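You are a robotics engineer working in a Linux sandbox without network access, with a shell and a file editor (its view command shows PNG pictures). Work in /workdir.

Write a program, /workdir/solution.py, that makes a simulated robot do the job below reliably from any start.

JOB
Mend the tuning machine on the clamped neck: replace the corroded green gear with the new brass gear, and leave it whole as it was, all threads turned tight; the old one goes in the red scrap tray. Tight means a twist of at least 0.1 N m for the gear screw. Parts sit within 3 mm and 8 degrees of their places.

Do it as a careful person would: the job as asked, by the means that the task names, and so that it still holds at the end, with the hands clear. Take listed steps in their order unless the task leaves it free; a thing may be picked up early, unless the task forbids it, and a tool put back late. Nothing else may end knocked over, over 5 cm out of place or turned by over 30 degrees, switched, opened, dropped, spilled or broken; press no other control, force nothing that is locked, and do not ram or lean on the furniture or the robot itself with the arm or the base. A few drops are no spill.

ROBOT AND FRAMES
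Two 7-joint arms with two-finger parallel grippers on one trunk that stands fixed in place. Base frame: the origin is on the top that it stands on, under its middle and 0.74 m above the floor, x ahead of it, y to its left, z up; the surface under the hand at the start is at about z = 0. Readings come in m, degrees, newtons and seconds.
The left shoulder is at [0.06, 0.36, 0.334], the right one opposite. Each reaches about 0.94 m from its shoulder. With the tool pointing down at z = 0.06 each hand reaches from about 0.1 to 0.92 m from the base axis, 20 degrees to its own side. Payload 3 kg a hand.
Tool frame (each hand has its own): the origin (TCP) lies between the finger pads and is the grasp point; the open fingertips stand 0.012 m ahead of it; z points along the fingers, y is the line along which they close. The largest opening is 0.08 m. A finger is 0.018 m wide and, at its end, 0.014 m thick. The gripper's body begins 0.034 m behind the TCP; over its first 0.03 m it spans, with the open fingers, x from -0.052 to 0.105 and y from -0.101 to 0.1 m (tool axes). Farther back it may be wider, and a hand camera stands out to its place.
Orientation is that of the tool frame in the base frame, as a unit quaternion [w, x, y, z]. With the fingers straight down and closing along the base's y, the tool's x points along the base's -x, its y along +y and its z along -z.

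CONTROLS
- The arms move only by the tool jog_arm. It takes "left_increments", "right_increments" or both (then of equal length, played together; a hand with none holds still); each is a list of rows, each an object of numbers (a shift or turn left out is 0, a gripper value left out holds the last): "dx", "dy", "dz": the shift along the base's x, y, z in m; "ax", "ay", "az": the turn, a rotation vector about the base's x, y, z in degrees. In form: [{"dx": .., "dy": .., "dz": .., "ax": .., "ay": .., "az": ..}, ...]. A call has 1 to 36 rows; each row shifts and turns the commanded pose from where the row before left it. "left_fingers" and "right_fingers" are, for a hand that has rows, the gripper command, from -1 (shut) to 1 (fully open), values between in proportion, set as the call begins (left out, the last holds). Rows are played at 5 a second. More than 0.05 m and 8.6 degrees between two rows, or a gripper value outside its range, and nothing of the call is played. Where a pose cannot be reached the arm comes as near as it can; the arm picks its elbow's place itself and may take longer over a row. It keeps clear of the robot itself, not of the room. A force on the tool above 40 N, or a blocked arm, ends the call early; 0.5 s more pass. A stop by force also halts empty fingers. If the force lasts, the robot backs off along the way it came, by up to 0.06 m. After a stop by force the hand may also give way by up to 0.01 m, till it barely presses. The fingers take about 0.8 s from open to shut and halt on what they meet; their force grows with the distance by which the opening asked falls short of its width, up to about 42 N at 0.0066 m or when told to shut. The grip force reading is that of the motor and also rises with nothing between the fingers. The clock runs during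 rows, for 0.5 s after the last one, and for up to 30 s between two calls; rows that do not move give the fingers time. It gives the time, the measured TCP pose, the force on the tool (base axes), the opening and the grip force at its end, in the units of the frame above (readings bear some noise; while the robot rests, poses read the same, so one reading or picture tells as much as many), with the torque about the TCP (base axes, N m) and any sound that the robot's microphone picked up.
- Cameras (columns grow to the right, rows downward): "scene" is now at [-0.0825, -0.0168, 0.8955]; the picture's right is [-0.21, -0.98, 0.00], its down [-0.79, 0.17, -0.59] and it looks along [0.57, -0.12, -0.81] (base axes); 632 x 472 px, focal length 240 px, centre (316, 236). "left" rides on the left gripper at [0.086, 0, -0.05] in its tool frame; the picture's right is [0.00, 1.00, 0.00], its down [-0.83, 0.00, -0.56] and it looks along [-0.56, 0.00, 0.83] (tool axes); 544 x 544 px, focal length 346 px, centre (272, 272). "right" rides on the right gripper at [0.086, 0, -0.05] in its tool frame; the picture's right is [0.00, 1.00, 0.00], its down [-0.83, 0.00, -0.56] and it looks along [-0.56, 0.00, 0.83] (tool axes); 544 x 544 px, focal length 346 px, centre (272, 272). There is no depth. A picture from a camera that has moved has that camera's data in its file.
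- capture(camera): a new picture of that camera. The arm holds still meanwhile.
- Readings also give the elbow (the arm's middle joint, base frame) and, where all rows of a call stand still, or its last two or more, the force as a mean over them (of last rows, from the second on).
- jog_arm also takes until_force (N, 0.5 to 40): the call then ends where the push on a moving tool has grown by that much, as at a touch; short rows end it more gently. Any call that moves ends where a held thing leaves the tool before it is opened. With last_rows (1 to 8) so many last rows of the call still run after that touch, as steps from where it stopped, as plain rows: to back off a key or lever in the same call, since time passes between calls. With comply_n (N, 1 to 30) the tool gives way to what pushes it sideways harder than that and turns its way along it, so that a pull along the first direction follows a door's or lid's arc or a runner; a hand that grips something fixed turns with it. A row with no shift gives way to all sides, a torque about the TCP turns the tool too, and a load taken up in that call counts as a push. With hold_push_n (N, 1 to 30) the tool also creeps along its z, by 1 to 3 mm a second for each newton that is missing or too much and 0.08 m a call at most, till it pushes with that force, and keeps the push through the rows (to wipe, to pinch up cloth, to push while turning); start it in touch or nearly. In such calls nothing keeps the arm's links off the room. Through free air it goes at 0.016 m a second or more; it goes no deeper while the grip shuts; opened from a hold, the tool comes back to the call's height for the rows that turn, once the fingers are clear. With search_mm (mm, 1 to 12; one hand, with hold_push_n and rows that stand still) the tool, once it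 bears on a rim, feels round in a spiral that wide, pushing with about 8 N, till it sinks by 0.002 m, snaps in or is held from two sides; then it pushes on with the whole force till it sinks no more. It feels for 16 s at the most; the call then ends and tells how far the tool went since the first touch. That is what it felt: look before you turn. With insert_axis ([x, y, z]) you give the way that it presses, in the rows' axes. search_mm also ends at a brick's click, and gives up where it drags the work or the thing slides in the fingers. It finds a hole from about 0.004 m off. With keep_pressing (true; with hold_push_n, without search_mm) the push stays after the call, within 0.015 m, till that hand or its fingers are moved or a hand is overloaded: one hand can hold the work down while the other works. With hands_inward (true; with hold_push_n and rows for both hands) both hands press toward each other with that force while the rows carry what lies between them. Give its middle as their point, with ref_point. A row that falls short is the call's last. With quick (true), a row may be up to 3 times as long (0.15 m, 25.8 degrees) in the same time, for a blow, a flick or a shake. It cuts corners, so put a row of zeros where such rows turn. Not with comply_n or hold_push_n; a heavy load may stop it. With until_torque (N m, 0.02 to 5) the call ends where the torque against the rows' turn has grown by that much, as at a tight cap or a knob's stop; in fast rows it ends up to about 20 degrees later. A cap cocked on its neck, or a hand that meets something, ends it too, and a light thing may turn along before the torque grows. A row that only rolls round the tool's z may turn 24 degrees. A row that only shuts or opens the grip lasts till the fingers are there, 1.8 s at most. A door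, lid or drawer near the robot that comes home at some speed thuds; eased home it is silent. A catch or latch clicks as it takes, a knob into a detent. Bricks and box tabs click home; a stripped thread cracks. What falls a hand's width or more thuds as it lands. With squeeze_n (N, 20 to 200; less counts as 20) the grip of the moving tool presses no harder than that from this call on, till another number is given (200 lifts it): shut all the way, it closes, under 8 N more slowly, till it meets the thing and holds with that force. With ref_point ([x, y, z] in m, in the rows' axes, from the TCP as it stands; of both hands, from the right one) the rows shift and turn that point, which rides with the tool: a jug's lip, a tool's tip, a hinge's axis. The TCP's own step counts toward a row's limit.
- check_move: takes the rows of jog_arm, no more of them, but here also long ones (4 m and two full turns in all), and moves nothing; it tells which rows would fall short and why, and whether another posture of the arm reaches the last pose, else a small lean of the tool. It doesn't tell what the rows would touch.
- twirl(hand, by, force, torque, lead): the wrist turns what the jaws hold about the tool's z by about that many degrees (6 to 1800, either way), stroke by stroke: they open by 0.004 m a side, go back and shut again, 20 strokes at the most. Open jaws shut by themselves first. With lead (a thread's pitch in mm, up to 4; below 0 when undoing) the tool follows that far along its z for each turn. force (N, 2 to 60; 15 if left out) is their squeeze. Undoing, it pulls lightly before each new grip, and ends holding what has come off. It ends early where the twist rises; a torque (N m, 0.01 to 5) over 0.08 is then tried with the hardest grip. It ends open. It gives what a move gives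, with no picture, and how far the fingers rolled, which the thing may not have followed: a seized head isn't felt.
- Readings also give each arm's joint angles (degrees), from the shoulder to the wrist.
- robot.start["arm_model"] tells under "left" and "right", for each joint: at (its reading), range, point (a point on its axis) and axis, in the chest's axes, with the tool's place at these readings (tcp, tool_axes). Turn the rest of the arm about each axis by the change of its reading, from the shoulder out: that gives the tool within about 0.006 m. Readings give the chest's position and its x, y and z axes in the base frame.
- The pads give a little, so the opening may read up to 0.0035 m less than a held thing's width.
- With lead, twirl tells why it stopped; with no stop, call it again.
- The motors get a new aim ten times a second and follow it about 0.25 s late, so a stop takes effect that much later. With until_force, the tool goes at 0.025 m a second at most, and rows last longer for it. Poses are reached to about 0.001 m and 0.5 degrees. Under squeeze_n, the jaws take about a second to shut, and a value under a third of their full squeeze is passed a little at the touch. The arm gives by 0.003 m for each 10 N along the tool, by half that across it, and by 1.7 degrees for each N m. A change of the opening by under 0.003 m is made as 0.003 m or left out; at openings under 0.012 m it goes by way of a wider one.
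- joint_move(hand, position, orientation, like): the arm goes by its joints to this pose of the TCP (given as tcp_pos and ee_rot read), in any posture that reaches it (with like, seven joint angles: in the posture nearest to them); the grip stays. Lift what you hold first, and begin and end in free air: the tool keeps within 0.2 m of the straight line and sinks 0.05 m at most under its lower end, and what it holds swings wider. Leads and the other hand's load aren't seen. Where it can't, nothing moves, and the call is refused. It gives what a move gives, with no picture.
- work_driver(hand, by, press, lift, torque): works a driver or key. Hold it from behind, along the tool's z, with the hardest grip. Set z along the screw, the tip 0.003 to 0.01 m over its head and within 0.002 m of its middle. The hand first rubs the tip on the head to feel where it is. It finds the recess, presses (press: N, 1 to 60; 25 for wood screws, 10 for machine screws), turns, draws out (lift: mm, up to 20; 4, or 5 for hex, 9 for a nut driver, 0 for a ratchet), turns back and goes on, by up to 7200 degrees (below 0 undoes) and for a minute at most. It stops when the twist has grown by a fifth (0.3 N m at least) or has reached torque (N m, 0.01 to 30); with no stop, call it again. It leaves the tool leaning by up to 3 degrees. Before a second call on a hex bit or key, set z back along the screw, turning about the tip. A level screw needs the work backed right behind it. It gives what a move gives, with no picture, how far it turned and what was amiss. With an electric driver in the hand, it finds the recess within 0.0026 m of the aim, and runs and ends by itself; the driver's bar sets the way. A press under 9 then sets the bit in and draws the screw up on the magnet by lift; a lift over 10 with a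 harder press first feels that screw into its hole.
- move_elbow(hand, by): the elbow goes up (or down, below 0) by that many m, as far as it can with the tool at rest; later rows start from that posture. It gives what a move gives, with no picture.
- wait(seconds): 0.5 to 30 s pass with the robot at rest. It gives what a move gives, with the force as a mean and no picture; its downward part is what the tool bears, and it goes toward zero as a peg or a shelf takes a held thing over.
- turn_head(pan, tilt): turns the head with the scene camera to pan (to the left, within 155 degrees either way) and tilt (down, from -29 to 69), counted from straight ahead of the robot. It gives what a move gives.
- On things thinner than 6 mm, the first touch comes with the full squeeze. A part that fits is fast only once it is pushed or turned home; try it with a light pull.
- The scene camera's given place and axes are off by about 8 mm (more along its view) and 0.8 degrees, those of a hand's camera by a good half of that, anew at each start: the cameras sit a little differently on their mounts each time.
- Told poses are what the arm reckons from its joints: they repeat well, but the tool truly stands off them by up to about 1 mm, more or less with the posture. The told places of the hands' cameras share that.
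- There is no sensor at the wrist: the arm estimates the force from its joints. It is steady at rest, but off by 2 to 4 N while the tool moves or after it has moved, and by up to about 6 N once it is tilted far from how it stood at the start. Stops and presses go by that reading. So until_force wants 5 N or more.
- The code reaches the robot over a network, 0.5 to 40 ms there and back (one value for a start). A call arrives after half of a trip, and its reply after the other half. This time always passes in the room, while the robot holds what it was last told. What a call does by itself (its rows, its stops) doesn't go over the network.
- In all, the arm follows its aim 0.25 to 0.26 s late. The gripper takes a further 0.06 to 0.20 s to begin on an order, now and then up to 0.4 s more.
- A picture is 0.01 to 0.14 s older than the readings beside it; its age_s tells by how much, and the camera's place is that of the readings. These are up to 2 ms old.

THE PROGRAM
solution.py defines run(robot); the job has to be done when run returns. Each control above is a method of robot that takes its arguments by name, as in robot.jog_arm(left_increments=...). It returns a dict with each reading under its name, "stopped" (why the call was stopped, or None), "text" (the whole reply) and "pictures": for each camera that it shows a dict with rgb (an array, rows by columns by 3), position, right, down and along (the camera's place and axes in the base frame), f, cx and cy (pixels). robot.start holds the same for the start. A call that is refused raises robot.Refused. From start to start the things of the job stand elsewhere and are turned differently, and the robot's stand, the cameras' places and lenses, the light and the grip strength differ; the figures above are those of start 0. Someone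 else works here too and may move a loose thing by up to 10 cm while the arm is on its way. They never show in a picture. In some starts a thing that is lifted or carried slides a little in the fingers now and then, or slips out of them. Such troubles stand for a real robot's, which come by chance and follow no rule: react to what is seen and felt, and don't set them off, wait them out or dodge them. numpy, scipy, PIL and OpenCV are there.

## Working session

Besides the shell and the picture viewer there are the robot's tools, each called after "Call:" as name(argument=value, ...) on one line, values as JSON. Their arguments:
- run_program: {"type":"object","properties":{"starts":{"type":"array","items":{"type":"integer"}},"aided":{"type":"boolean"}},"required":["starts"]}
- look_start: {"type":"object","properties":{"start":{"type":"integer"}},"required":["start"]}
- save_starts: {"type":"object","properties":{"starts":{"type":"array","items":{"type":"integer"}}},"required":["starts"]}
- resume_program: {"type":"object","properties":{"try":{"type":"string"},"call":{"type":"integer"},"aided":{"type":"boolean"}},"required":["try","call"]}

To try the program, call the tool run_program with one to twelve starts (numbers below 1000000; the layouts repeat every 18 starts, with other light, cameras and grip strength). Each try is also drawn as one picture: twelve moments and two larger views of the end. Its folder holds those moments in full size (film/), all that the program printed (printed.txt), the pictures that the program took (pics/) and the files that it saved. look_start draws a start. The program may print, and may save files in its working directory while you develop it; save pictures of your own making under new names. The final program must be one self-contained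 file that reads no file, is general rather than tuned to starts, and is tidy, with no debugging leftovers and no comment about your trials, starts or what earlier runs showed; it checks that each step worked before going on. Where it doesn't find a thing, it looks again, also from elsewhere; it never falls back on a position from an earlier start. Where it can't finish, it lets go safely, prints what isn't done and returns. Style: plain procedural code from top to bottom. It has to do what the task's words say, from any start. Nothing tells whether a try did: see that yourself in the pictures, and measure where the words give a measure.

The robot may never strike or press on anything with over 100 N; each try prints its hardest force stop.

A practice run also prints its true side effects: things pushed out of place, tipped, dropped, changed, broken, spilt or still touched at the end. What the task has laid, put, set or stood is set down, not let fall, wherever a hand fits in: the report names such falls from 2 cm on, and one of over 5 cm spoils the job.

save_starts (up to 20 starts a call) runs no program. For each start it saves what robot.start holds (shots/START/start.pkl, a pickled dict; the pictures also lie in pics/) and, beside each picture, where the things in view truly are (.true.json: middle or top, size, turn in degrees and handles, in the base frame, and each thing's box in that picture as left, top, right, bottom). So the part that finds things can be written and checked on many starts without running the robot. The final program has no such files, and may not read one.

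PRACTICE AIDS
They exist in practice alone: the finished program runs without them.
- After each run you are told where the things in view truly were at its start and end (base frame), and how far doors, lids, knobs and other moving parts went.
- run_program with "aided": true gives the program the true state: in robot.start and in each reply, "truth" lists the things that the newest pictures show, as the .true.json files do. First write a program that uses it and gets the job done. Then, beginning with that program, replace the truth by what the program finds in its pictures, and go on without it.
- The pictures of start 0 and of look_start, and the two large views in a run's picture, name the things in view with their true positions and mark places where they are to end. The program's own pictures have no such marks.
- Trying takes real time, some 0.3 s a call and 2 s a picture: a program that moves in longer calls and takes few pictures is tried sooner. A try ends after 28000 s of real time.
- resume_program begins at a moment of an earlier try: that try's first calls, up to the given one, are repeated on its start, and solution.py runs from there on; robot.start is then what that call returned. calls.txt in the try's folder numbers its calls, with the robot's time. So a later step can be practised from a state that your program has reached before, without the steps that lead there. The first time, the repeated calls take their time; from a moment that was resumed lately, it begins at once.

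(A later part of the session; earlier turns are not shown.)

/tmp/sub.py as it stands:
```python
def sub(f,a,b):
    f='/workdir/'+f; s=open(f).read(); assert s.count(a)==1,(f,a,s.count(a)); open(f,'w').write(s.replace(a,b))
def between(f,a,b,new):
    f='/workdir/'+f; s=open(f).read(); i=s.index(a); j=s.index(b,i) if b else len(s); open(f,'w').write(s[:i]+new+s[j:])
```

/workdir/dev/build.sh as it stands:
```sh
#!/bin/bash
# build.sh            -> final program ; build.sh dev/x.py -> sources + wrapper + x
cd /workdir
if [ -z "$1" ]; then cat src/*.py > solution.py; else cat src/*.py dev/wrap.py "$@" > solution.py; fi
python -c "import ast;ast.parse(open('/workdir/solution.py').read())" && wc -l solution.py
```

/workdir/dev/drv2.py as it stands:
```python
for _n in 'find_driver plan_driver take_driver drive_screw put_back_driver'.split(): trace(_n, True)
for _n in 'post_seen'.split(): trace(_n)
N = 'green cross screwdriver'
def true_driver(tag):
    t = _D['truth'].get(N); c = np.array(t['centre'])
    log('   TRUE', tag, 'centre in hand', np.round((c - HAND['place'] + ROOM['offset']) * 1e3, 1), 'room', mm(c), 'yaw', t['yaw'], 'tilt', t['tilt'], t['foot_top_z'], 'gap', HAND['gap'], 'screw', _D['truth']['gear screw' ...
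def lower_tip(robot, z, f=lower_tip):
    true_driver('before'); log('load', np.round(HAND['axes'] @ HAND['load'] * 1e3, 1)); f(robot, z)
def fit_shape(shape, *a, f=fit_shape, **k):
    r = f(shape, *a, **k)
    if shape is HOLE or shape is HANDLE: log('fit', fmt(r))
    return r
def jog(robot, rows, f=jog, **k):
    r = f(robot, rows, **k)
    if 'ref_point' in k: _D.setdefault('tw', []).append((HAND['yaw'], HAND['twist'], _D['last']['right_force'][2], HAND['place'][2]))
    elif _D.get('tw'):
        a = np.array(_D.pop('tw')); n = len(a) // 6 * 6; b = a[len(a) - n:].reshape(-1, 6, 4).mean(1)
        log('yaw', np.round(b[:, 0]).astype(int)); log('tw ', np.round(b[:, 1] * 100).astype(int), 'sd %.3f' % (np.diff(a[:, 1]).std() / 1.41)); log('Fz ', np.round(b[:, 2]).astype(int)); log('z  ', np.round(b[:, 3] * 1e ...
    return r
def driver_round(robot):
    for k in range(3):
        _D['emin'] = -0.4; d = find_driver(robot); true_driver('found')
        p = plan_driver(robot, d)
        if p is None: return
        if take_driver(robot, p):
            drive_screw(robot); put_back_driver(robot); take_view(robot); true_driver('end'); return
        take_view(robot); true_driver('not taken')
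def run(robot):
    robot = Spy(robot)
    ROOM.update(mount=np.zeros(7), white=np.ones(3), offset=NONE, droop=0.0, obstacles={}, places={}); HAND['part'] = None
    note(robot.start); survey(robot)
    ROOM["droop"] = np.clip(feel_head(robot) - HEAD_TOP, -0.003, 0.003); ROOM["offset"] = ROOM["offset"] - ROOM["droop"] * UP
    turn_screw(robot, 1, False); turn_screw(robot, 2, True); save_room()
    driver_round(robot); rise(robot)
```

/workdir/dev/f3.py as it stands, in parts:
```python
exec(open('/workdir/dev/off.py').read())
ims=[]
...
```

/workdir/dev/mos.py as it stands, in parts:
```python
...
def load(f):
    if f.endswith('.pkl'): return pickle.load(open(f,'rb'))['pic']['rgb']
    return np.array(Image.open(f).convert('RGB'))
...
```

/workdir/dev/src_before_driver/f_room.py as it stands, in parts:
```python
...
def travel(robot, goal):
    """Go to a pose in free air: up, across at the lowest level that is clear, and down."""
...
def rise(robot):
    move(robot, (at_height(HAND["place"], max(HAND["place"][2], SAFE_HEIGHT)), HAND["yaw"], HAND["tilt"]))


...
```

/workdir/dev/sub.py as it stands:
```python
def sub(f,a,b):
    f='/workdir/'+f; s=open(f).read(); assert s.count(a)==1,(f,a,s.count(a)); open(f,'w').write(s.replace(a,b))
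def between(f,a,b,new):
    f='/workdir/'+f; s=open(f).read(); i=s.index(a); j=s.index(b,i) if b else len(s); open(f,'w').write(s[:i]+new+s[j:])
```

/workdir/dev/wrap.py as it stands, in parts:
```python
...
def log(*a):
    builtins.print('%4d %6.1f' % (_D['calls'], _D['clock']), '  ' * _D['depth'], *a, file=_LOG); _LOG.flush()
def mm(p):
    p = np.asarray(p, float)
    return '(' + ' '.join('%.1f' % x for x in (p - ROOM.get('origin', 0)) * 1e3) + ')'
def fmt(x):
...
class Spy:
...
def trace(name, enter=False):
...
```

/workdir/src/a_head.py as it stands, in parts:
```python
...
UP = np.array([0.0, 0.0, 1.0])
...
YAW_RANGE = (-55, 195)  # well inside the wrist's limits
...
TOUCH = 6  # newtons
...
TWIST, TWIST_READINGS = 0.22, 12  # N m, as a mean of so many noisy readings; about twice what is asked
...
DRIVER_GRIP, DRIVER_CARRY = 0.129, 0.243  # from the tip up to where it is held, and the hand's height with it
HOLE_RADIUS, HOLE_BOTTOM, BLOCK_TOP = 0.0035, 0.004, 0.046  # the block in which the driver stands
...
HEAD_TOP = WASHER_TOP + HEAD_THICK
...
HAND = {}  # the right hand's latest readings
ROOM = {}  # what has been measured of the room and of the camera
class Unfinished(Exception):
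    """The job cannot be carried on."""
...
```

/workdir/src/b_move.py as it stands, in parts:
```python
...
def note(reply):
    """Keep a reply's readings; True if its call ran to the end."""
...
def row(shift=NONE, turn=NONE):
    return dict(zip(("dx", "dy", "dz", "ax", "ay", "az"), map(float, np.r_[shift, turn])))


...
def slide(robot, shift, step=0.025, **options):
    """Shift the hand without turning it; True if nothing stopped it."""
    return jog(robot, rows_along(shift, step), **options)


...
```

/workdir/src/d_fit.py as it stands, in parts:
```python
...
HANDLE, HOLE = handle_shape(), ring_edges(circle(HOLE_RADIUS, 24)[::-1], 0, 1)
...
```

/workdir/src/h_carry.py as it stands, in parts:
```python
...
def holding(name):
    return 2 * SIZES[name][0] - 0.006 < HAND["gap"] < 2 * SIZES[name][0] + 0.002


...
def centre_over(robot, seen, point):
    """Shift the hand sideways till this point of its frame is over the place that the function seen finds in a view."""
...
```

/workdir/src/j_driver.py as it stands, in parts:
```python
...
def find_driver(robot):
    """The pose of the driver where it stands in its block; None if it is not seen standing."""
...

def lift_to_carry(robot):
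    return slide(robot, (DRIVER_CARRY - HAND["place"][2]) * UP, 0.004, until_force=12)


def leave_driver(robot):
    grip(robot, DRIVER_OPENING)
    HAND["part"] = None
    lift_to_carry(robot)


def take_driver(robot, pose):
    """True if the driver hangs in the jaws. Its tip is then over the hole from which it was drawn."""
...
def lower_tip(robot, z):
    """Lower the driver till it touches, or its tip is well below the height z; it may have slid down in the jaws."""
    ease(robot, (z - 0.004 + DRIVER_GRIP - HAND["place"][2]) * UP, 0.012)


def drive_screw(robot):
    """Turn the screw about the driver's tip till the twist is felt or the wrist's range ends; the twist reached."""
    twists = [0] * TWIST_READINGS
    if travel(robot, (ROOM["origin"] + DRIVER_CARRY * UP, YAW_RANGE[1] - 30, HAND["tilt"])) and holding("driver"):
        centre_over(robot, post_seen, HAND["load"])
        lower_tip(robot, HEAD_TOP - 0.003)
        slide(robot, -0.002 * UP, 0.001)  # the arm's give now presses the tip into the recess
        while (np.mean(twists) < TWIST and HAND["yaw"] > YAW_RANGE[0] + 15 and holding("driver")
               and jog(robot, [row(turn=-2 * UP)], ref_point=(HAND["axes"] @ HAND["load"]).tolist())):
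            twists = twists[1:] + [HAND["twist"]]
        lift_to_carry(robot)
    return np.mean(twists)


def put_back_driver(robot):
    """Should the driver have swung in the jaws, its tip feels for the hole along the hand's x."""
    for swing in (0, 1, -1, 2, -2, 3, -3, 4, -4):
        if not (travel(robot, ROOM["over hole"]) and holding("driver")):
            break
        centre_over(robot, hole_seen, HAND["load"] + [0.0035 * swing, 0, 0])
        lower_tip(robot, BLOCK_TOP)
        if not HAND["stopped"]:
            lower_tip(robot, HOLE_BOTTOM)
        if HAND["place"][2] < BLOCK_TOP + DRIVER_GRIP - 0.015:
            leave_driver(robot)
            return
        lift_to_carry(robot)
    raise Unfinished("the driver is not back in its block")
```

```bash
cd /workdir; dev/D 033_start6 033_start0 033_start9 033_start17
```

```text
== 033_start6
  87  90.8  GRIP 20.2
 135  142.9  fit [[(-334.5 -91.3 133.0), h-15.6 l0.0], 0.7517]
 135  142.9  fit [[(-334.7 -92.6 133.0), h-29.3 l0.0], 0.5973]
 135  142.9  < find_driver  -> [(-334.7 -92.6 133.0), h-29.3 l0.0]
 135  142.9  TRUE found centre in hand [ -39.8  31.6 -140.9] room (-334.3 -90.9 82.0) yaw -180.0 tilt 1 [0.004, 0.159] gap 0.08 screw 165.0
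 142  142.9  < plan_driver  -> [(-334.7 -92.6 133.0), 0.7397, 30]
 149  159.1  fit [[(-335.1 -89.5 46.0), h0.0 l0.0], 0.9346]
 149  159.1  < take_driver  -> True
 149  159.1  > drive_screw 
 152  165.1  = post_seen v34 -> (0.1 -0.8 -0.2)
 155  166.9  = post_seen v35 -> (0.1 -0.7 -0.2)
 155  166.9  TRUE before centre in hand [  0.3  -1.1 -50.6] room (0.7 -0.9 191.0) yaw -16.0 tilt 1 [0.113, 0.269] gap 0.025 screw 165.0
 155  166.9  load [  0.  -0.6 -129. ]
 156  172.5  STOP row 25 TOUCH (-0.4 0.4 204.3) [-0.1, -1.0, -0.3] 0.025
 187  195.2  STOP row 3 TOUCH (0.0 -0.7 203.3) [-2.9, -1.5, 1.0] 0.025
 187  195.2  yaw [148 136 124 112]
 187  195.2  tw  [12  8 20 26] sd 0.083
 187  195.2  Fz  [1 1 1 1]
 187  195.2  z  [203.2 203.1 203.  203.1]
 187  195.2  < drive_screw  -> 0.2317
 187  195.2  > put_back_driver 
 188  196.5  STOP row 4 the force on the tool passed its limit at 40 N (the readings are from after the stop); the commanded pose is now the me (-36.8 -7.8 209.6) [3.6, -0.2, 1.7] 0.0305
== 033_start0
  83  89.9  GRIP 42.3
 131  143.1  fit [[(-334.9 -90.8 133.0), h-26.3 l0.0], 0.7623]
 131  143.1  fit [[(-335.0 -91.3 133.0), h-27.7 l0.0], 0.6237]
 131  143.1  < find_driver  -> [(-335.0 -91.3 133.0), h-27.7 l0.0]
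 131  143.1  TRUE found centre in hand [ -40.  31.7 -140.2] room (-335.8 -90.6 82.0) yaw -180.0 tilt 1 [0.004, 0.159] gap 0.08 screw 138.0
 136  143.1  < plan_driver  -> [(-335.0 -91.3 133.0), 2.308, 10]
 143  159.8  fit [[(-334.0 -89.4 46.0), h0.0 l0.0], 0.9138]
 143  159.8  < take_driver  -> True
 143  159.8  > drive_screw 
 146  165.9  = post_seen v33 -> (0.3 0.5 0.2)
 149  167.8  = post_seen v34 -> (0.1 0.4 0.3)
 149  167.8  TRUE before centre in hand [ -0.9  -0.3 -49.6] room (0.2 0.4 192.0) yaw -16.0 tilt 1 [0.114, 0.269] gap 0.0248 screw 138.0
 149  167.8  load [  -1.8  0.6 -129. ]
 150  173.5  STOP row 26 TOUCH (1.4 0.9 203.9) [0.6, -0.9, 1.0] 0.0248
 172  190.6  STOP row 3 TOUCH (0.4 -1.5 202.9) [-0.1, 0.4, 2.1] 0.0248
 172  190.6  yaw [154 142 130]
 172  190.6  tw  [20 11 36] sd 0.138
 172  190.6  Fz  [5 4 4]
 172  190.6  z  [203.8 203.  202.8]
 172  190.6  < drive_screw  -> 0.2333
 172  190.6  > put_back_driver 
 173  191.8  STOP row 4 the force on the tool passed its limit at 70 N (the readings are from after the stop); the commanded pose is now the me (-32.8 -6.1 212.8) [2.7, 2.0, 19.1] 0.0267
== 033_start9
  84  85.1  GRIP 24.3
 136  140.0  fit [[(-334.6 -92.0 133.0), h27.3 l0.0], 0.7603]
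 136  140.0  fit [[(-334.8 -92.8 133.0), h28.3 l0.0], 0.6165]
 136  140.0  < find_driver  -> [(-334.8 -92.8 133.0), h28.3 l0.0]
 136  140.0  TRUE found centre in hand [ -37.5  32.9 -141.6] room (-333.7 -92.3 82.0) yaw -180.0 tilt 1 [0.004, 0.159] gap 0.0795 screw 162.0
 140  140.0  < plan_driver  -> [(-334.8 -92.8 133.0), -1.687, 0]
 147  156.7  fit [[(-335.0 -90.4 46.0), h0.0 l0.0], 0.9033]
 147  156.7  < take_driver  -> True
 147  156.7  > drive_screw 
 150  162.9  = post_seen v34 -> (-0.0 -0.2 0.2)
 153  164.7  = post_seen v35 -> (-0.0 -0.2 0.2)
 156  166.5  = post_seen v36 -> (-0.2 0.0 0.1)
 157  167.3  TRUE before centre in hand [  1.  -2.  -51.2] room (1.3 -2.3 191.0) yaw -15.0 tilt 1 [0.113, 0.268] gap 0.0249 screw 162.0
 157  167.3  load [  0.5  -0.1 -129. ]
 158  172.8  STOP row 25 TOUCH (-0.8 0.9 204.1) [0.9, 0.4, 0.4] 0.0249
 185  193.2  STOP row 3 TOUCH (-0.3 0.7 203.4) [-0.4, -1.4, -1.1] 0.0249
 185  193.2  yaw [156 144 132 120]
 185  193.2  tw  [13 23 20 24] sd 0.062
 185  193.2  Fz  [1 1 1 0]
 185  193.2  z  [203.3 203.1 203.1 203.2]
 185  193.2  < drive_screw  -> 0.225
 185  193.2  > put_back_driver 
 186  194.4  STOP row 4 the force on the tool passed its limit at 40 N (the readings are from after the stop); the commanded pose is now the me (-35.4 -10.3 210.1) [3.6, 1.5, 2.3] 0.03
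== 033_start17
  74  79.4  GRIP 43.1
 122  130.4  fit [[(-335.2 -92.5 133.0), h-18.9 l0.0], 0.7501]
 122  130.4  fit [[(-335.0 -92.9 133.0), h-29.6 l0.0], 0.5927]
 122  130.4  < find_driver  -> [(-335.0 -92.9 133.0), h-29.6 l0.0]
 122  130.4  TRUE found centre in hand [ -40.2  33.2 -140.8] room (-334.9 -90.8 82.0) yaw -180.0 tilt 1 [0.004, 0.159] gap 0.08 screw 135.0
 126  130.4  < plan_driver  -> [(-335.0 -92.9 133.0), 0.3757, 0]
 133  147.2  fit [[(-335.5 -89.9 46.0), h0.0 l0.0], 0.9174]
 133  147.2  < take_driver  -> True
 133  147.2  > drive_screw 
 136  153.1  = post_seen v30 -> (-0.1 0.1 0.0)
 139  154.9  = post_seen v31 -> (-0.0 0.0 0.0)
 142  156.6  = post_seen v32 -> (-0.2 0.1 0.1)
 143  157.4  TRUE before centre in hand [ -0.4  -1.  -50.8] room (0.1 0.2 193.0) yaw -15.0 tilt 1 [0.115, 0.271] gap 0.0246 screw 135.0
 143  157.4  load [  0.2  -0.3 -129. ]
 144  163.2  STOP row 26 TOUCH (-1.2 0.8 205.3) [1.3, 1.8, -0.6] 0.025
 174  185.3  STOP row 3 TOUCH (-1.0 0.2 203.9) [-0.2, 0.5, -1.7] 0.0246
 174  185.3  yaw [150 138 126 114]
 174  185.3  tw  [13  9 22 24] sd 0.074
 174  185.3  Fz  [ 2  0 -1 -1]
 174  185.3  z  [204.2 203.7 203.5 203.5]
 174  185.3  < drive_screw  -> 0.2308
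 174  185.3  > put_back_driver 
 177  189.8  fit [[(-335.3 -90.1 46.0), h0.0 l0.0], 0.9175]
 180  191.5  fit [[(-335.1 -90.0 46.0), h0.0 l0.0], 0.9179]
 183  193.2  fit [[(-335.3 -90.2 46.0), h0.0 l0.0], 0.9199]
 184  194.0  TRUE before centre in hand [  0.3  1.5 -57.6] room (-333.9 -88.8 185.0) yaw 180.0 tilt 2 [0.106, 0.263] gap 0.025 screw 108.0
 184  194.0  load [  -0.5  0.8 -129. ]
 185  200.0  STOP row 28 TOUCH (-334.4 -90.5 180.4) [-0.1, 0.7, -0.4] 0.0246
 189  205.6  fit [[(-335.3 -90.2 46.0), h0.0 l0.0], 0.9193]
 192  207.5  fit [[(-335.1 -89.9 46.0), h0.0 l0.0], 0.9248]
 192  207.5  TRUE before centre in hand [  0.1  0.2 -57.4] room (-329.9 -88.8 185.0) yaw -180.0 tilt 2 [0.107, 0.263] gap 0.0246 screw 108.0
 192  207.5  load [  -0.8  -0.3 -129. ]
 193  213.5  STOP row 28 TOUCH (-330.2 -89.1 180.8) [0.8, -0.1, -0.3] 0.0246
 197  218.9  fit [[(-335.2 -90.1 46.0), h0.0 l0.0], 0.9213]
 200  220.9  fit [[(-335.3 -90.1 46.0), h0.0 l0.0], 0.9203]
 200  220.9  TRUE before centre in hand [  0.8  0.8 -58.3] room (-337.9 -89.8 184.0) yaw 180.0 tilt 3 [0.106, 0.263] gap 0.0246 screw 108.0
 200  220.9  load [  0.5  0.8 -129. ]
 202  229.5  TRUE before centre in hand [  1.1  0.2 -58. ] room (-337.9 -90.8 112.0) yaw 180.0 tilt 2 [0.034, 0.19] gap 0.0246 screw 108.0
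 202  229.5  load [  0.5  0.8 -129. ]
 203  232.2  STOP row 11 TOUCH (-338.8 -90.8 145.5) [0.5, 0.9, 0.1] 0.0246
 205  238.8  < put_back_driver  -> None
 207  239.8  TRUE end centre in hand [  4.4  -1.2 -160.8] room (-334.9 -90.8 82.0) yaw -180.0 tilt 1 [0.004, 0.159] gap 0.0456 screw 108.0
```

```bash
cd /workdir; cat > dev/drv3.py <<'E'
def run(robot):
    robot = Spy(robot)
    ROOM.update(pickle.load(open('/workdir/runs/033_start0/room.pkl', 'rb'))); HAND['part'] = None
    note(robot.start)
    def st(tag):
        r = _D['last']; robot.capture(camera='right'); t = _D['truth']['green cross screwdriver']
        log(tag, 'yaw %.1f' % HAND['yaw'], mm(HAND['place']), 'tq', r['right_wrist_torque'], 'F', r['right_force'], 'screw', _D['truth']['gear screw']['yaw'], 'drv', t['yaw'], t['foot_top_z'], t['tilt'])
    note(robot.wait(seconds=0.5)); st('start')
    for k in range(5):
        jog(robot, [row(turn=1 * UP)]); st('back')
    for k in range(6):
        jog(robot, [row(0.0015 * UP)]); st('up')
E
dev/build.sh dev/drv3.py; sed -n 168,174p runs/033_start0/calls.txt
```

```text
1416 solution.py
168 187.1 s jog_arm
169 187.9 s jog_arm
170 188.6 s jog_arm
171 189.4 s jog_arm
172 190.6 s jog_arm
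173 191.8 s jog_arm
```

Call:
resume_program(try="033_start0", call=171, aided=true)

```text
start 0: the program ran to its end; ended at 199 s after 24 calls; force stops 0; side effects: tm driver is still touched; picture: runs/034_start0/film.png
truly, at the start (base frame, m): new brass gear middle [0.551, -0.192, 0.004], turned -3.0 degrees; thick gear washer middle [0.629, -0.205, 0.072], turned 180.0 degrees; gear screw middle [0.629, -0.205, 0.071], turned -180.0 degrees; corroded green gear middle [0.629, -0.205, 0.066], turned 180.0 degrees; tray top [0.401, -0.208, 0.004], turned -172.0 degrees; green cross screwdriver middle [0.294, -0.296, 0.082], turned -180.0 degrees; leaflet middle [0.409, -0.5, 0.133], turned -173.0 degrees; red scrap tray middle [0.401, -0.208, 0.011], turned -172.0 degrees
truly, at the end (base frame, m): new brass gear middle [0.551, -0.192, 0.004], turned -3.0 degrees; thick gear washer middle [0.629, -0.205, 0.072], turned 177.0 degrees; gear screw middle [0.629, -0.205, 0.071], turned 131.0 degrees; corroded green gear middle [0.629, -0.205, 0.066], turned 179.0 degrees; tray top [0.401, -0.208, 0.004], turned -172.0 degrees; green cross screwdriver middle [0.63, -0.206, 0.161], turned -50.0 degrees; red scrap tray middle [0.401, -0.208, 0.011], turned -172.0 degrees; leaflet middle [0.409, -0.5, 0.133], turned -173.0 degrees
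```

```bash
cd /workdir; cat runs/034*/log.txt | cut -c1-200
```

```text
   2  190.4  start yaw 125.3 (1.4 -1.0 202.8) tq [-0.22, 0.07, 0.35] F [0.0, 0.1, 3.7] screw 131.0 drv -55.0 [0.074, 0.23] 1
   4  191.2  back yaw 125.8 (1.3 -0.8 202.8) tq [-0.15, -0.01, 0.24] F [1.0, 0.6, 3.0] screw 131.0 drv -55.0 [0.074, 0.23] 1
   6  192.0  back yaw 126.7 (1.3 -0.8 202.8) tq [0.03, -0.49, 0.22] F [-1.0, 0.8, 2.7] screw 131.0 drv -54.0 [0.074, 0.23] 1
   8  192.8  back yaw 127.6 (1.2 -0.8 202.8) tq [0.03, -0.03, 0.27] F [-0.5, -0.1, 4.2] screw 131.0 drv -53.0 [0.074, 0.23] 1
  10  193.5  back yaw 128.8 (1.2 -0.8 202.8) tq [-0.12, 0.27, 0.21] F [0.2, -0.1, 5.2] screw 131.0 drv -52.0 [0.074, 0.23] 1
  12  194.3  back yaw 129.8 (1.2 -0.8 202.8) tq [0.03, -0.07, 0.06] F [-0.4, 1.0, 5.1] screw 131.0 drv -51.0 [0.074, 0.23] 1
  14  195.1  up yaw 129.9 (1.0 -0.9 203.2) tq [-0.01, -0.03, 0.02] F [-0.5, 1.5, 1.5] screw 131.0 drv -51.0 [0.075, 0.23] 1
  16  195.9  up yaw 129.9 (0.9 -0.9 204.4) tq [-0.07, 0.15, -0.12] F [0.6, 1.4, 1.4] screw 131.0 drv -51.0 [0.076, 0.232] 1
  18  196.7  up yaw 129.9 (1.2 -1.0 206.5) tq [-0.03, -0.03, -0.08] F [0.2, 0.8, 1.9] screw 131.0 drv -51.0 [0.078, 0.234] 1
  20  197.5  up yaw 129.9 (0.9 -1.0 207.2) tq [-0.12, 0.07, 0.11] F [-0.1, -0.4, 1.6] screw 131.0 drv -51.0 [0.079, 0.234] 1
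  22  198.3  up yaw 129.9 (1.1 -1.0 209.5) tq [0.2, 0.14, 0.02] F [1.0, -0.6, 0.4] screw 131.0 drv -51.0 [0.081, 0.237] 1
  24  199.1  up yaw 129.9 (1.1 -0.9 211.0) tq [0.47, 0.21, 0.06] F [0.6, -1.2, 0.7] screw 131.0 drv -50.0 [0.083, 0.238] 1
```

```bash
cd /workdir; python - <<'E'
import sys; sys.path.insert(0,'/workdir/dev')
from sub import *
between('src/j_driver.py', 'def lift_to_carry', 'def leave_driver', '''def lift_to_carry(robot):
    """True if the hand got to the height at which the driver's tip clears the block and the headstock."""
    slide(robot, (DRIVER_CARRY - HAND["place"][2]) * UP, 0.004, until_force=12)
    return HAND["place"][2] > DRIVER_CARRY - 0.005


def carry_driver(robot, pose):
    return lift_to_carry(robot) and travel(robot, pose) and holding("driver")


''')
between('src/j_driver.py', 'def drive_screw', None, '''def drive_screw(robot):
    """Turn the screw about the driver's tip till the twist is felt or the wrist's range ends; the twist reached."""
    twists = [0] * TWIST_READINGS
    if carry_driver(robot, (ROOM["origin"] + DRIVER_CARRY * UP, YAW_RANGE[1] - 30, HAND["tilt"])):
        centre_over(robot, post_seen, HAND["load"])
        lower_tip(robot, HEAD_TOP - 0.003)
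        slide(robot, -0.002 * UP, 0.001)  # the arm's give now presses the tip into the recess
        while (np.mean(twists) < TWIST and HAND["yaw"] > YAW_RANGE[0] + 15 and holding("driver")
               and jog(robot, [row(turn=-2 * UP)], ref_point=(HAND["axes"] @ HAND["load"]).tolist())):
            twists = twists[1:] + [HAND["twist"]]
        jog(robot, [row(turn=UP)] * 5 + [row(0.002 * UP, 0.5 * UP)] * 5)  # under twist, the tip is jammed in the recess
    return np.mean(twists)


def put_back_driver(robot):
    """Should the driver have swung in the jaws, its tip feels for the hole along the hand's x."""
    for swing in (0, 1, -1, 2, -2, 3, -3, 4, -4):
        if not carry_driver(robot, ROOM["over hole"]):
            continue
        centre_over(robot, hole_seen, HAND["load"] + [0.0035 * swing, 0, 0])
        lower_tip(robot, BLOCK_TOP)
        if not HAND["stopped"]:
            lower_tip(robot, HOLE_BOTTOM)
        if HAND["place"][2] < BLOCK_TOP + DRIVER_GRIP - 0.015:
            leave_driver(robot)
            return
    raise Unfinished("the driver is not back in its block")
''')
sub('dev/drv2.py', "    driver_round(robot); rise(robot)", "    try: driver_round(robot)\n    except Unfinished as e: log('UNFINISHED', e)\n    rise(robot)")
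sub('dev/drv2.py', "    if shape is HOLE or shape is HANDLE: log('fit', fmt(r))", "    if (shape is HOLE and r[1] < 0.8) or (shape is HANDLE and not k): log('fit', fmt(r))")
sub('dev/drv2.py', "for _n in 'post_seen'.split(): trace(_n)\n", "")
sub('dev/drv2.py', "    true_driver('before'); log('load', np.round(HAND['axes'] @ HAND['load'] * 1e3, 1)); f(robot, z)", "    if z > 0.01: true_driver('load ' + str(np.round(HAND['axes'] @ HAND['load'] * 1e3, 1)[:2]))\n    f(robot, z)")
sub('dev/drv2.py', "log('yaw', np.round(b[:, 0]).astype(int)); log('tw ', np.round(b[:, 1] * 100).astype(int), 'sd %.3f' % (np.diff(a[:, 1]).std() / 1.41)); log('Fz ', np.round(b[:, 2]).astype(int)); log('z  ', np.round(b[:, 3] * 1e3, 1))", "log('to yaw %d' % a[-1, 0], 'tw ', np.round(b[:, 1] * 100).astype(int), 'sd %.3f' % (np.diff(a[:, 1]).std() / 1.41), 'Fz', np.round(b[[0, -1], 2]).astype(int), 'z', np.round(b[[0, -1], 3] * 1e3, 1))")
E
cat > dev/D <<'E'
#!/bin/bash
for r in "$@"; do echo "== $r"; sed 's/(right hand): //; s/the force on the tool changed by as much as was asked[^(]*/TOUCH /; s/stopped in //; s/   */  /g; s/centre in hand/h/; s/ gap 0.0[0-9]*//' /workdir/runs/$r/log.txt | cut -c6-200 | awk '/> find_driver/{p=1} p||/ELBOW|GRIP/' | grep -v -E "> [a-z_]*(driver|screw)|TRUE found|< find_driver.*\[|take_driver  -> True|put_back_driver  -> None"; done
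E
dev/build.sh dev/drv2.py
```

```text
1445 solution.py
```

Call:
run_program(starts=[6,0,9,17,24,18,1,2], aided=true)

```text
start 6: the program ran to its end; ended at 218 s after 180 calls; force stops 0; side effects: none; picture: runs/035_start6/film.png
truly, at the start (base frame, m): new brass gear middle [0.505, -0.35, 0.004], turned -76.0 degrees; thick gear washer middle [0.579, -0.255, 0.072], turned 180.0 degrees; gear screw middle [0.579, -0.255, 0.071], turned -180.0 degrees; corroded green gear middle [0.579, -0.255, 0.066], turned 180.0 degrees; tray top [0.502, -0.21, 0.004], turned -56.0 degrees; leaflet middle [0.349, -0.589, 0.133], turned 174.0 degrees; green cross screwdriver middle [0.244, -0.346, 0.082], turned -180.0 degrees; red scrap tray middle [0.502, -0.21, 0.011], turned -56.0 degrees
truly, at the end (base frame, m): new brass gear middle [0.505, -0.35, 0.004], turned -76.0 degrees; tray top [0.502, -0.21, 0.004], turned -56.0 degrees; green cross screwdriver middle [0.244, -0.345, 0.082], turned -180.0 degrees; leaflet middle [0.349, -0.589, 0.133], turned 174.0 degrees

start 0: the program ran to its end; ended at 216 s after 170 calls; force stops 0; side effects: none; picture: runs/035_start0/film.png
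truly, at the start (base frame, m): new brass gear middle [0.551, -0.192, 0.004], turned -3.0 degrees; thick gear washer middle [0.629, -0.205, 0.072], turned 180.0 degrees; gear screw middle [0.629, -0.205, 0.071], turned -180.0 degrees; corroded green gear middle [0.629, -0.205, 0.066], turned 180.0 degrees; tray top [0.401, -0.208, 0.004], turned -172.0 degrees; green cross screwdriver middle [0.294, -0.296, 0.082], turned -180.0 degrees; leaflet middle [0.409, -0.5, 0.133], turned -173.0 degrees; red scrap tray middle [0.401, -0.208, 0.011], turned -172.0 degrees
truly, at the end (base frame, m): new brass gear middle [0.551, -0.192, 0.004], turned -3.0 degrees; thick gear washer middle [0.629, -0.205, 0.072], turned 177.0 degrees; gear screw middle [0.629, -0.205, 0.071], turned 129.0 degrees; corroded green gear middle [0.629, -0.205, 0.066], turned 179.0 degrees; tray top [0.401, -0.208, 0.004], turned -172.0 degrees; green cross screwdriver middle [0.292, -0.297, 0.081], turned -176.0 degrees; leaflet middle [0.409, -0.5, 0.133], turned -173.0 degrees; red scrap tray middle [0.401, -0.208, 0.011], turned -172.0 degrees

start 9: the program ran to its end; ended at 259 s after 238 calls; force stops 0; side effects: none; picture: runs/035_start9/film.png
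truly, at the start (base frame, m): new brass gear middle [0.538, 0.01, 0.004], turned 160.0 degrees; thick gear washer middle [0.629, -0.055, 0.072], turned 180.0 degrees; gear screw middle [0.629, -0.055, 0.071], turned -180.0 degrees; corroded green gear middle [0.629, -0.055, 0.066], turned 180.0 degrees; tray top [0.442, -0.009, 0.004], turned -57.0 degrees; leaflet middle [0.389, -0.344, 0.133], turned -178.0 degrees; green cross screwdriver middle [0.294, -0.146, 0.082], turned -180.0 degrees; red scrap tray middle [0.442, -0.009, 0.011], turned -57.0 degrees
truly, at the end (base frame, m): new brass gear middle [0.538, 0.01, 0.004], turned 160.0 degrees; thick gear washer middle [0.629, -0.055, 0.072], turned 167.0 degrees; gear screw middle [0.629, -0.055, 0.071], turned 117.0 degrees; corroded green gear middle [0.629, -0.055, 0.066], turned 175.0 degrees; tray top [0.442, -0.009, 0.004], turned -57.0 degrees; green cross screwdriver middle [0.296, -0.146, 0.082], turned 180.0 degrees; leaflet middle [0.389, -0.344, 0.133], turned -178.0 degrees; red scrap tray middle [0.442, -0.009, 0.011], turned -57.0 degrees

start 17: the program ran to its end; ended at 266 s after 253 calls; force stops 0; side effects: none; picture: runs/035_start17/film.png
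truly, at the start (base frame, m): new brass gear middle [0.422, -0.13, 0.004], turned 55.0 degrees; thick gear washer middle [0.629, -0.105, 0.072], turned 180.0 degrees; gear screw middle [0.629, -0.105, 0.071], turned -180.0 degrees; corroded green gear middle [0.629, -0.105, 0.066], turned 180.0 degrees; tray top [0.523, -0.031, 0.004], turned -70.0 degrees; leaflet middle [0.405, -0.405, 0.133], turned 173.0 degrees; red scrap tray middle [0.523, -0.031, 0.011], turned -70.0 degrees; green cross screwdriver middle [0.294, -0.196, 0.082], turned -180.0 degrees
truly, at the end (base frame, m): new brass gear middle [0.422, -0.13, 0.004], turned 55.0 degrees; thick gear washer middle [0.629, -0.106, 0.072], turned -178.0 degrees; gear screw middle [0.629, -0.105, 0.071], turned 135.0 degrees; corroded green gear middle [0.629, -0.105, 0.066], turned 179.0 degrees; tray top [0.523, -0.031, 0.004], turned -70.0 degrees; green cross screwdriver middle [0.296, -0.194, 0.082], turned -179.0 degrees; leaflet middle [0.405, -0.405, 0.133], turned 173.0 degrees; red scrap tray middle [0.523, -0.031, 0.011], turned -70.0 degrees

start 24: the program ran to its end; ended at 353 s after 276 calls; force stops 0; side effects: tm driver is still touched; picture: runs/035_start24/film.png
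truly, at the start (base frame, m): new brass gear middle [0.505, -0.35, 0.004], turned -76.0 degrees; thick gear washer middle [0.579, -0.255, 0.072], turned 180.0 degrees; gear screw middle [0.579, -0.255, 0.071], turned -180.0 degrees; corroded green gear middle [0.579, -0.255, 0.066], turned 180.0 degrees; tray top [0.502, -0.21, 0.004], turned -56.0 degrees; leaflet middle [0.349, -0.589, 0.133], turned 174.0 degrees; green cross screwdriver middle [0.244, -0.346, 0.082], turned -180.0 degrees; red scrap tray middle [0.502, -0.21, 0.011], turned -56.0 degrees
truly, at the end (base frame, m): new brass gear middle [0.505, -0.35, 0.004], turned -76.0 degrees; thick gear washer middle [0.579, -0.254, 0.072], turned 158.0 degrees; gear screw middle [0.579, -0.255, 0.071], turned 112.0 degrees; corroded green gear middle [0.579, -0.255, 0.066], turned 176.0 degrees; tray top [0.502, -0.21, 0.004], turned -56.0 degrees; green cross screwdriver middle [0.229, -0.346, 0.299], turned 173.0 degrees; leaflet middle [0.349, -0.589, 0.133], turned 174.0 degrees

start 18: the program ran to its end; ended at 220 s after 189 calls; force stops 0; side effects: none; picture: runs/035_start18/film.png
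truly, at the start (base frame, m): new brass gear middle [0.551, -0.192, 0.004], turned -3.0 degrees; thick gear washer middle [0.629, -0.205, 0.072], turned 180.0 degrees; gear screw middle [0.629, -0.205, 0.071], turned -180.0 degrees; corroded green gear middle [0.629, -0.205, 0.066], turned 180.0 degrees; tray top [0.401, -0.208, 0.004], turned -172.0 degrees; leaflet middle [0.409, -0.5, 0.133], turned -173.0 degrees; green cross screwdriver middle [0.294, -0.296, 0.082], turned -180.0 degrees; red scrap tray middle [0.401, -0.208, 0.011], turned -172.0 degrees
truly, at the end (base frame, m): new brass gear middle [0.551, -0.192, 0.004], turned -3.0 degrees; thick gear washer middle [0.629, -0.204, 0.072], turned 173.0 degrees; gear screw middle [0.629, -0.205, 0.071], turned 133.0 degrees; corroded green gear middle [0.629, -0.205, 0.066], turned 178.0 degrees; tray top [0.401, -0.208, 0.004], turned -172.0 degrees; green cross screwdriver middle [0.293, -0.294, 0.082], turned 179.0 degrees; leaflet middle [0.409, -0.5, 0.133], turned -173.0 degrees; red scrap tray middle [0.401, -0.208, 0.011], turned -172.0 degrees

start 1: the program ran to its end; ended at 230 s after 195 calls; force stops 0; side effects: none; picture: runs/035_start1/film.png
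truly, at the start (base frame, m): new brass gear middle [0.37, -0.052, 0.004], turned 5.0 degrees; thick gear washer middle [0.629, -0.105, 0.072], turned 180.0 degrees; gear screw middle [0.629, -0.105, 0.071], turned 180.0 degrees; corroded green gear middle [0.629, -0.105, 0.066], turned 180.0 degrees; tray top [0.453, -0.189, 0.004], turned -41.0 degrees; leaflet middle [0.396, -0.396, 0.133], turned 177.0 degrees; green cross screwdriver middle [0.294, -0.196, 0.082], turned 180.0 degrees; red scrap tray middle [0.453, -0.189, 0.011], turned -41.0 degrees
truly, at the end (base frame, m): new brass gear middle [0.37, -0.052, 0.004], turned 5.0 degrees; thick gear washer middle [0.629, -0.105, 0.072], turned 170.0 degrees; gear screw middle [0.629, -0.105, 0.071], turned 114.0 degrees; corroded green gear middle [0.629, -0.105, 0.066], turned 176.0 degrees; tray top [0.453, -0.189, 0.004], turned -41.0 degrees; green cross screwdriver middle [0.292, -0.195, 0.082], turned 170.0 degrees; leaflet middle [0.396, -0.396, 0.133], turned 177.0 degrees; red scrap tray middle [0.453, -0.189, 0.011], turned -41.0 degrees

start 2: the program ran to its end; ended at 228 s after 199 calls; force stops 0; side effects: none; picture: runs/035_start2/film.png
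truly, at the start (base frame, m): new brass gear middle [0.412, -0.12, 0.004], turned -79.0 degrees; thick gear washer middle [0.629, -0.105, 0.072], turned 180.0 degrees; gear screw middle [0.629, -0.105, 0.071], turned -180.0 degrees; corroded green gear middle [0.629, -0.105, 0.066], turned 180.0 degrees; tray top [0.549, -0.138, 0.004], turned 63.0 degrees; leaflet middle [0.396, -0.371, 0.133], turned -178.0 degrees; green cross screwdriver middle [0.294, -0.196, 0.082], turned -180.0 degrees; red scrap tray middle [0.549, -0.138, 0.011], turned 63.0 degrees
truly, at the end (base frame, m): new brass gear middle [0.412, -0.12, 0.004], turned -79.0 degrees; thick gear washer middle [0.629, -0.105, 0.072], turned 162.0 degrees; gear screw middle [0.629, -0.105, 0.071], turned 100.0 degrees; corroded green gear middle [0.629, -0.105, 0.066], turned 174.0 degrees; tray top [0.549, -0.138, 0.004], turned 63.0 degrees; green cross screwdriver middle [0.295, -0.196, 0.082], turned -178.0 degrees; leaflet middle [0.396, -0.371, 0.133], turned -178.0 degrees; red scrap tray middle [0.549, -0.138, 0.011], turned 63.0 degrees
```

```bash
cd /workdir; dev/D $(cd runs; ls -d 035*)
```

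```text
== 035_start0
 84.2  GRIP 42.7
 131.7  fit [[(-335.0 -91.4 133.0), h-26.4 l0.0], 0.6266]
 131.7  < plan_driver  -> [(-335.0 -91.4 133.0), 3.601, 10]
 157.2  TRUE load [-2.1 -0.1] h [ -1.2  -1.  -50. ] room (0.2 0.4 192.0) yaw -16.0 tilt 1 [0.114, 0.27] screw 138.0
 163.4  STOP row 28 TOUCH (2.0 1.6 204.7) [-1.5, 0.5, 0.9] 0.0248
 182.7  to yaw 123 tw  [18 15 33] sd 0.079 Fz [5 2] z [204.1 202.7]
 182.7  < drive_screw  -> 0.24
 191.7  TRUE load [2.6 0.2] h [ -0.  0.7 -50.3] room (-336.8 -88.6 192.0) yaw -176.0 tilt 1 [0.114, 0.27] screw 129.0
 206.1  STOP row 25 TOUCH (-336.0 -90.4 133.2) [-1.5, -0.3, 2.5] 0.0248
 214.4  TRUE end h [  -1.  -1.4 -160.4] room (-337.8 -91.6 81.0) yaw -176.0 tilt 2 [0.003, 0.16] screw 129.0
== 035_start1
 86.5  GRIP 32.5
 137.3  fit [[(-335.1 -91.6 133.0), h-40.2 l0.0], 0.5936]
 137.3  < plan_driver  -> [(-335.1 -91.6 133.0), -10.22, 0]
 163.3  TRUE load [-0.5 -0.2] h [  0.6  -0.2 -51.4] room (1.6 0.4 192.0) yaw -15.0 tilt 0 [0.115, 0.27] screw 150.0
 169.2  STOP row 26 TOUCH (0.1 0.3 204.8) [-0.9, -1.1, 1.8] 0.0248
 194.1  to yaw 107 tw  [-6  6 18 28] sd 0.051 Fz [4 4] z [203.4 203.5]
 194.1  < drive_screw  -> 0.2267
 205.8  TRUE load [-0.1 -0.8] h [ -0.8  0.2 -51.7] room (-334.4 -89.6 191.0) yaw 170.0 tilt 0 [0.114, 0.269] screw 114.0
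 219.7  STOP row 23 TOUCH (-335.4 -90.4 132.9) [-0.9, -0.3, 1.4] 0.0248
 227.9  TRUE end h [  -1.4  0.3 -159.5] room (-336.4 -89.6 82.0) yaw 170.0 tilt 2 [0.004, 0.159] screw 114.0
== 035_start17
 80.1  GRIP 42.8
 127.6  fit [[(-334.7 -92.5 133.0), h-29.4 l0.0], 0.5931]
 127.6  < plan_driver  -> [(-334.7 -92.5 133.0), 0.6067, 0]
 152.8  TRUE load [ 0.3 -0. ] h [  0.3  -1.5 -51.8] room (0.3 -0.9 191.0) yaw -15.0 tilt 1 [0.114, 0.269] screw 135.0
 158.2  STOP row 24 TOUCH (-0.8 -0.0 206.5) [0.6, 0.2, 0.0] 0.025
 234.2  to yaw -40 tw  [10  8 11  7  6  6 15 16 16 16 10  9 10  7  8 11 18] sd 0.062 Fz [ 2 -1] z [206.2 205.1]
 234.2  < drive_screw  -> 0.1442
 239.6  ELBOW [-0.0852, -0.4299, 0.6181] [29.2, -44.1, 6.8, 171.5, 6.0, 52.0, 29.8] [(0.2 1.0 243.3), -33.61, 0.1097]
 242.4  TRUE load [0.5 0.8] h [ -0.6  -0.3 -51.3] room (-335.7 -90.9 192.0) yaw -179.0 tilt 1 [0.114, 0.27] screw 135.0
 256.6  STOP row 24 TOUCH (-335.3 -90.5 132.8) [-0.3, -0.1, -0.7] 0.0246
 264.8  TRUE end h [  2.3  1.5 -160.1] room (-332.7 -88.9 82.0) yaw -179.0 tilt 2 [0.003, 0.16] screw 135.0
== 035_start18
 86.9  GRIP 38.2
 137.1  fit [[(-334.7 -92.6 133.0), h29.1 l0.0], 0.6175]
 137.1  < plan_driver  -> [(-334.7 -92.6 133.0), -0.9425, 10]
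 161.9  TRUE load [ 1.5 -0.4] h [  1.4  -0.8 -51.5] room (0.6 -0.9 191.0) yaw -15.0 tilt 0 [0.113, 0.268] screw 146.0
 167.6  STOP row 25 TOUCH (-1.1 0.3 204.9) [-0.2, -0.6, 0.6] 0.0248
 184.6  to yaw 127 tw  [11 11 35] sd 0.039 Fz [4 3] z [204.8 204. ]
 184.6  < drive_screw  -> 0.2325
 196.2  TRUE load [-1.6  0.7] h [ -0.9  -0.1 -51. ] room (-333.4 -91.9 192.0) yaw 179.0 tilt 1 [0.114, 0.269] screw 133.0
 210.5  STOP row 25 TOUCH (-332.8 -91.3 133.5) [-1.3, -0.6, 0.4] 0.0248
 218.9  TRUE end h [  -2.6  0.7 -160.2] room (-335.4 -89.9 82.0) yaw 179.0 tilt 1 [0.004, 0.159] screw 133.0
== 035_start2
 81.5  GRIP 22.0
 128.9  fit [[(-335.2 -91.8 133.0), h-28.6 l0.0], 0.5787]
 128.9  < plan_driver  -> [(-335.2 -91.8 133.0), 1.442, 0]
 156.5  TRUE load [0.9 0.3] h [  0.4  0.5 -51. ] room (-2.1 -0.8 192.0) yaw -16.0 tilt 0 [0.115, 0.27] screw 161.0
 162.8  STOP row 29 TOUCH (-1.0 -0.7 204.1) [0.7, 0.9, -0.7] 0.025
 193.2  to yaw 91 tw  [-10  -7  -1  8  17  29] sd 0.101 Fz [3 4] z [203.1 202.8]
 193.2  < drive_screw  -> 0.23
 204.2  TRUE load [-0.1 -0.5] h [  1.4  -0.7 -50.4] room (-334.1 -89.8 192.0) yaw -178.0 tilt 1 [0.114, 0.27] screw 100.0
 218.4  STOP row 25 TOUCH (-334.2 -88.8 132.3) [1.7, -1.3, 1.3] 0.025
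 226.6  TRUE end h [  1.1  -2.5 -162.2] room (-334.1 -90.8 82.0) yaw -178.0 tilt 1 [0.004, 0.159] screw 100.0
== 035_start24
 81.5  GRIP 33.0
 129.5  fit [[(-335.5 -93.3 133.0), h23.3 l0.0], 0.6139]
 129.5  < plan_driver  -> [(-335.5 -93.3 133.0), -6.711, 30]
 157.1  TRUE load [ 1.6 -0.9] h [ -0.4  -0.8 -51.7] room (-1.2 0.2 193.0) yaw -14.0 tilt 1 [0.115, 0.271] screw 152.0
 163.0  STOP row 27 TOUCH (-0.5 0.5 204.5) [1.0, -0.7, 2.2] 0.025
 187.7  to yaw 106 tw  [-8  2 13 15 33] sd 0.051 Fz [4 7] z [203.8 203.6]
 187.7  < drive_screw  -> 0.2417
 198.1  TRUE load [-1.3  0.3] h [ -0.9  0.8 -52. ] room (-336.2 -92.8 191.0) yaw 174.0 tilt 1 [0.113, 0.269] screw 112.0
 207.1  STOP row 2 TOUCH (-334.5 -93.7 172.3) [-0.2, 0.3, 4.2] 0.025
 217.4  TRUE load [-0.2  0.2] h [  0.4  0.6 -51.4] room (-333.2 -91.8 192.0) yaw 173.0 tilt 1 [0.114, 0.269] screw 112.0
 226.2  STOP row 2 TOUCH (-332.3 -93.2 172.6) [0.5, 0.0, 3.1] 0.025
 236.6  TRUE load [-1.3  0.2] h [  0.  1.6 -52. ] room (-339.2 -91.8 191.0) yaw 173.0 tilt 1 [0.113, 0.269] screw 112.0
 244.0  STOP row 35 TOUCH (-338.4 -93.3 173.9) [0.4, -1.2, 2.0] 0.025
 254.5  TRUE load [-0.8  0.2] h [  0.1  0.6 -52.1] room (-330.2 -92.8 191.0) yaw 174.0 tilt 1 [0.113, 0.269] screw 112.0
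 262.2  STOP row 36 TOUCH (-329.6 -93.8 173.7) [1.1, 0.9, 3.4] 0.025
 271.9  TRUE load [-0.8  0.2] h [  0.  1.2 -52.5] room (-342.2 -91.8 191.0) yaw 174.0 tilt 1 [0.114, 0.269] screw 112.0
 279.9  STOP row 36 TOUCH (-341.2 -93.4 173.7) [-0.2, 0.9, 2.7] 0.025
 289.7  TRUE load [-0.8  0.4] h [  0.4  1.  -51.3] room (-326.2 -92.8 192.0) yaw 173.0 tilt 1 [0.114, 0.269] screw 112.0
 297.4  STOP row 36 TOUCH (-326.0 -94.3 173.8) [-0.1, -1.6, 4.1] 0.025
 305.6  TRUE load [-0.8  0.4] h [ -0.1  0.9 -52.2] room (-345.2 -91.8 192.0) yaw 173.0 tilt 1 [0.114, 0.27] screw 112.0
 313.4  STOP row 36 TOUCH (-344.1 -93.5 173.6) [0.3, 0.6, 4.3] 0.025
 323.4  TRUE load [-0.5  0.1] h [  0.1  1.  -51.8] room (-324.2 -92.8 192.0) yaw 173.0 tilt 1 [0.114, 0.27] screw 112.0
 332.2  STOP row 3 TOUCH (-322.9 -94.3 173.8) [-1.0, -0.4, 2.6] 0.025
 342.4  fit [[(-337.9 -92.7 46.0), h0.0 l0.0], 0.7305]
 343.2  TRUE load [-0.8 -0.2] h [ -0.2  1.2 -52.1] room (-350.2 -89.8 191.0) yaw 173.0 tilt 1 [0.114, 0.269] screw 112.0
 351.0  STOP row 36 TOUCH (-349.3 -91.2 173.5) [-0.4, 0.0, 3.7] 0.025
 351.0  UNFINISHED the driver is not back in its block
== 035_start6
 80.1  GRIP 21.2
 132.6  fit [[(-334.6 -92.6 133.0), h-30.2 l0.0], 0.6053]
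 132.6  < plan_driver  -> [(-334.6 -92.6 133.0), -0.1854, 30]
 159.9  TRUE load [-0.1  0.1] h [ -0.2  -1.  -50.6] room (-0.3 -0.9 192.0) yaw -15.0 tilt 0 [0.115, 0.27] screw 161.0
 166.1  STOP row 28 TOUCH (-0.5 0.3 202.9) [0.1, 0.4, 1.5] 0.025
 182.5  to yaw 129 tw  [-3 16 29] sd 0.058 Fz [5 5] z [202.8 202.8]
 182.5  < drive_screw  -> 0.2275
 194.2  TRUE load [ 0.7 -0.1] h [ -0.1  -0.3 -50.8] room (-335.3 -88.9 191.0) yaw -180.0 tilt 0 [0.114, 0.269] screw 135.0
 208.1  STOP row 24 TOUCH (-335.9 -89.6 132.6) [-0.8, -0.4, 0.6] 0.025
 216.3  TRUE end h [  0.9  -1.1 -158.7] room (-334.3 -89.9 82.0) yaw -180.0 tilt 0 [0.004, 0.159] screw 135.0
== 035_start9
 81.6  GRIP 23.5
 134.2  fit [[(-335.0 -92.9 133.0), h29.6 l0.0], 0.6101]
 134.2  < plan_driver  -> [(-335.0 -92.9 133.0), -0.376, 0]
 162.4  TRUE load [1.2 0. ] h [  0.3  -1.6 -52.3] room (0.2 -2.3 191.0) yaw -15.0 tilt 1 [0.113, 0.269] screw 171.0
 167.3  STOP row 22 TOUCH (-0.9 -0.0 205.9) [0.3, 0.2, 2.4] 0.0249
 222.7  to yaw 21 tw  [ 6  5  6  4  7 -3  7 13 15 18 24 23] sd 0.056 Fz [4 1] z [205.4 203.8]
 222.7  < drive_screw  -> 0.2342
 228.2  ELBOW [-0.0261, -0.4399, 0.639] [42.6, -35.8, -0.4, 166.6, -0.3, 49.2, 42.3] [(1.4 0.8 243.3), 28.35, 0.4723]
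 233.7  TRUE load [-0.4 -0. ] h [ -0.3  -0.8 -51.8] room (-333.8 -92.3 192.0) yaw -180.0 tilt 0 [0.114, 0.269] screw 117.0
 247.9  STOP row 24 TOUCH (-334.2 -90.3 133.3) [0.9, -0.8, 2.3] 0.0249
 256.4  TRUE end h [  2.4  -1.1 -160.5] room (-331.8 -92.3 82.0) yaw 180.0 tilt 1 [0.004, 0.159] screw 117.0
 258.6  STOP row 4 the arm was blocked (forearm on something outside); the commanded pose is now the measured one (-335.8 -90.8 297.0) [-0.7, -0.8, 0.7] 0.0459
```

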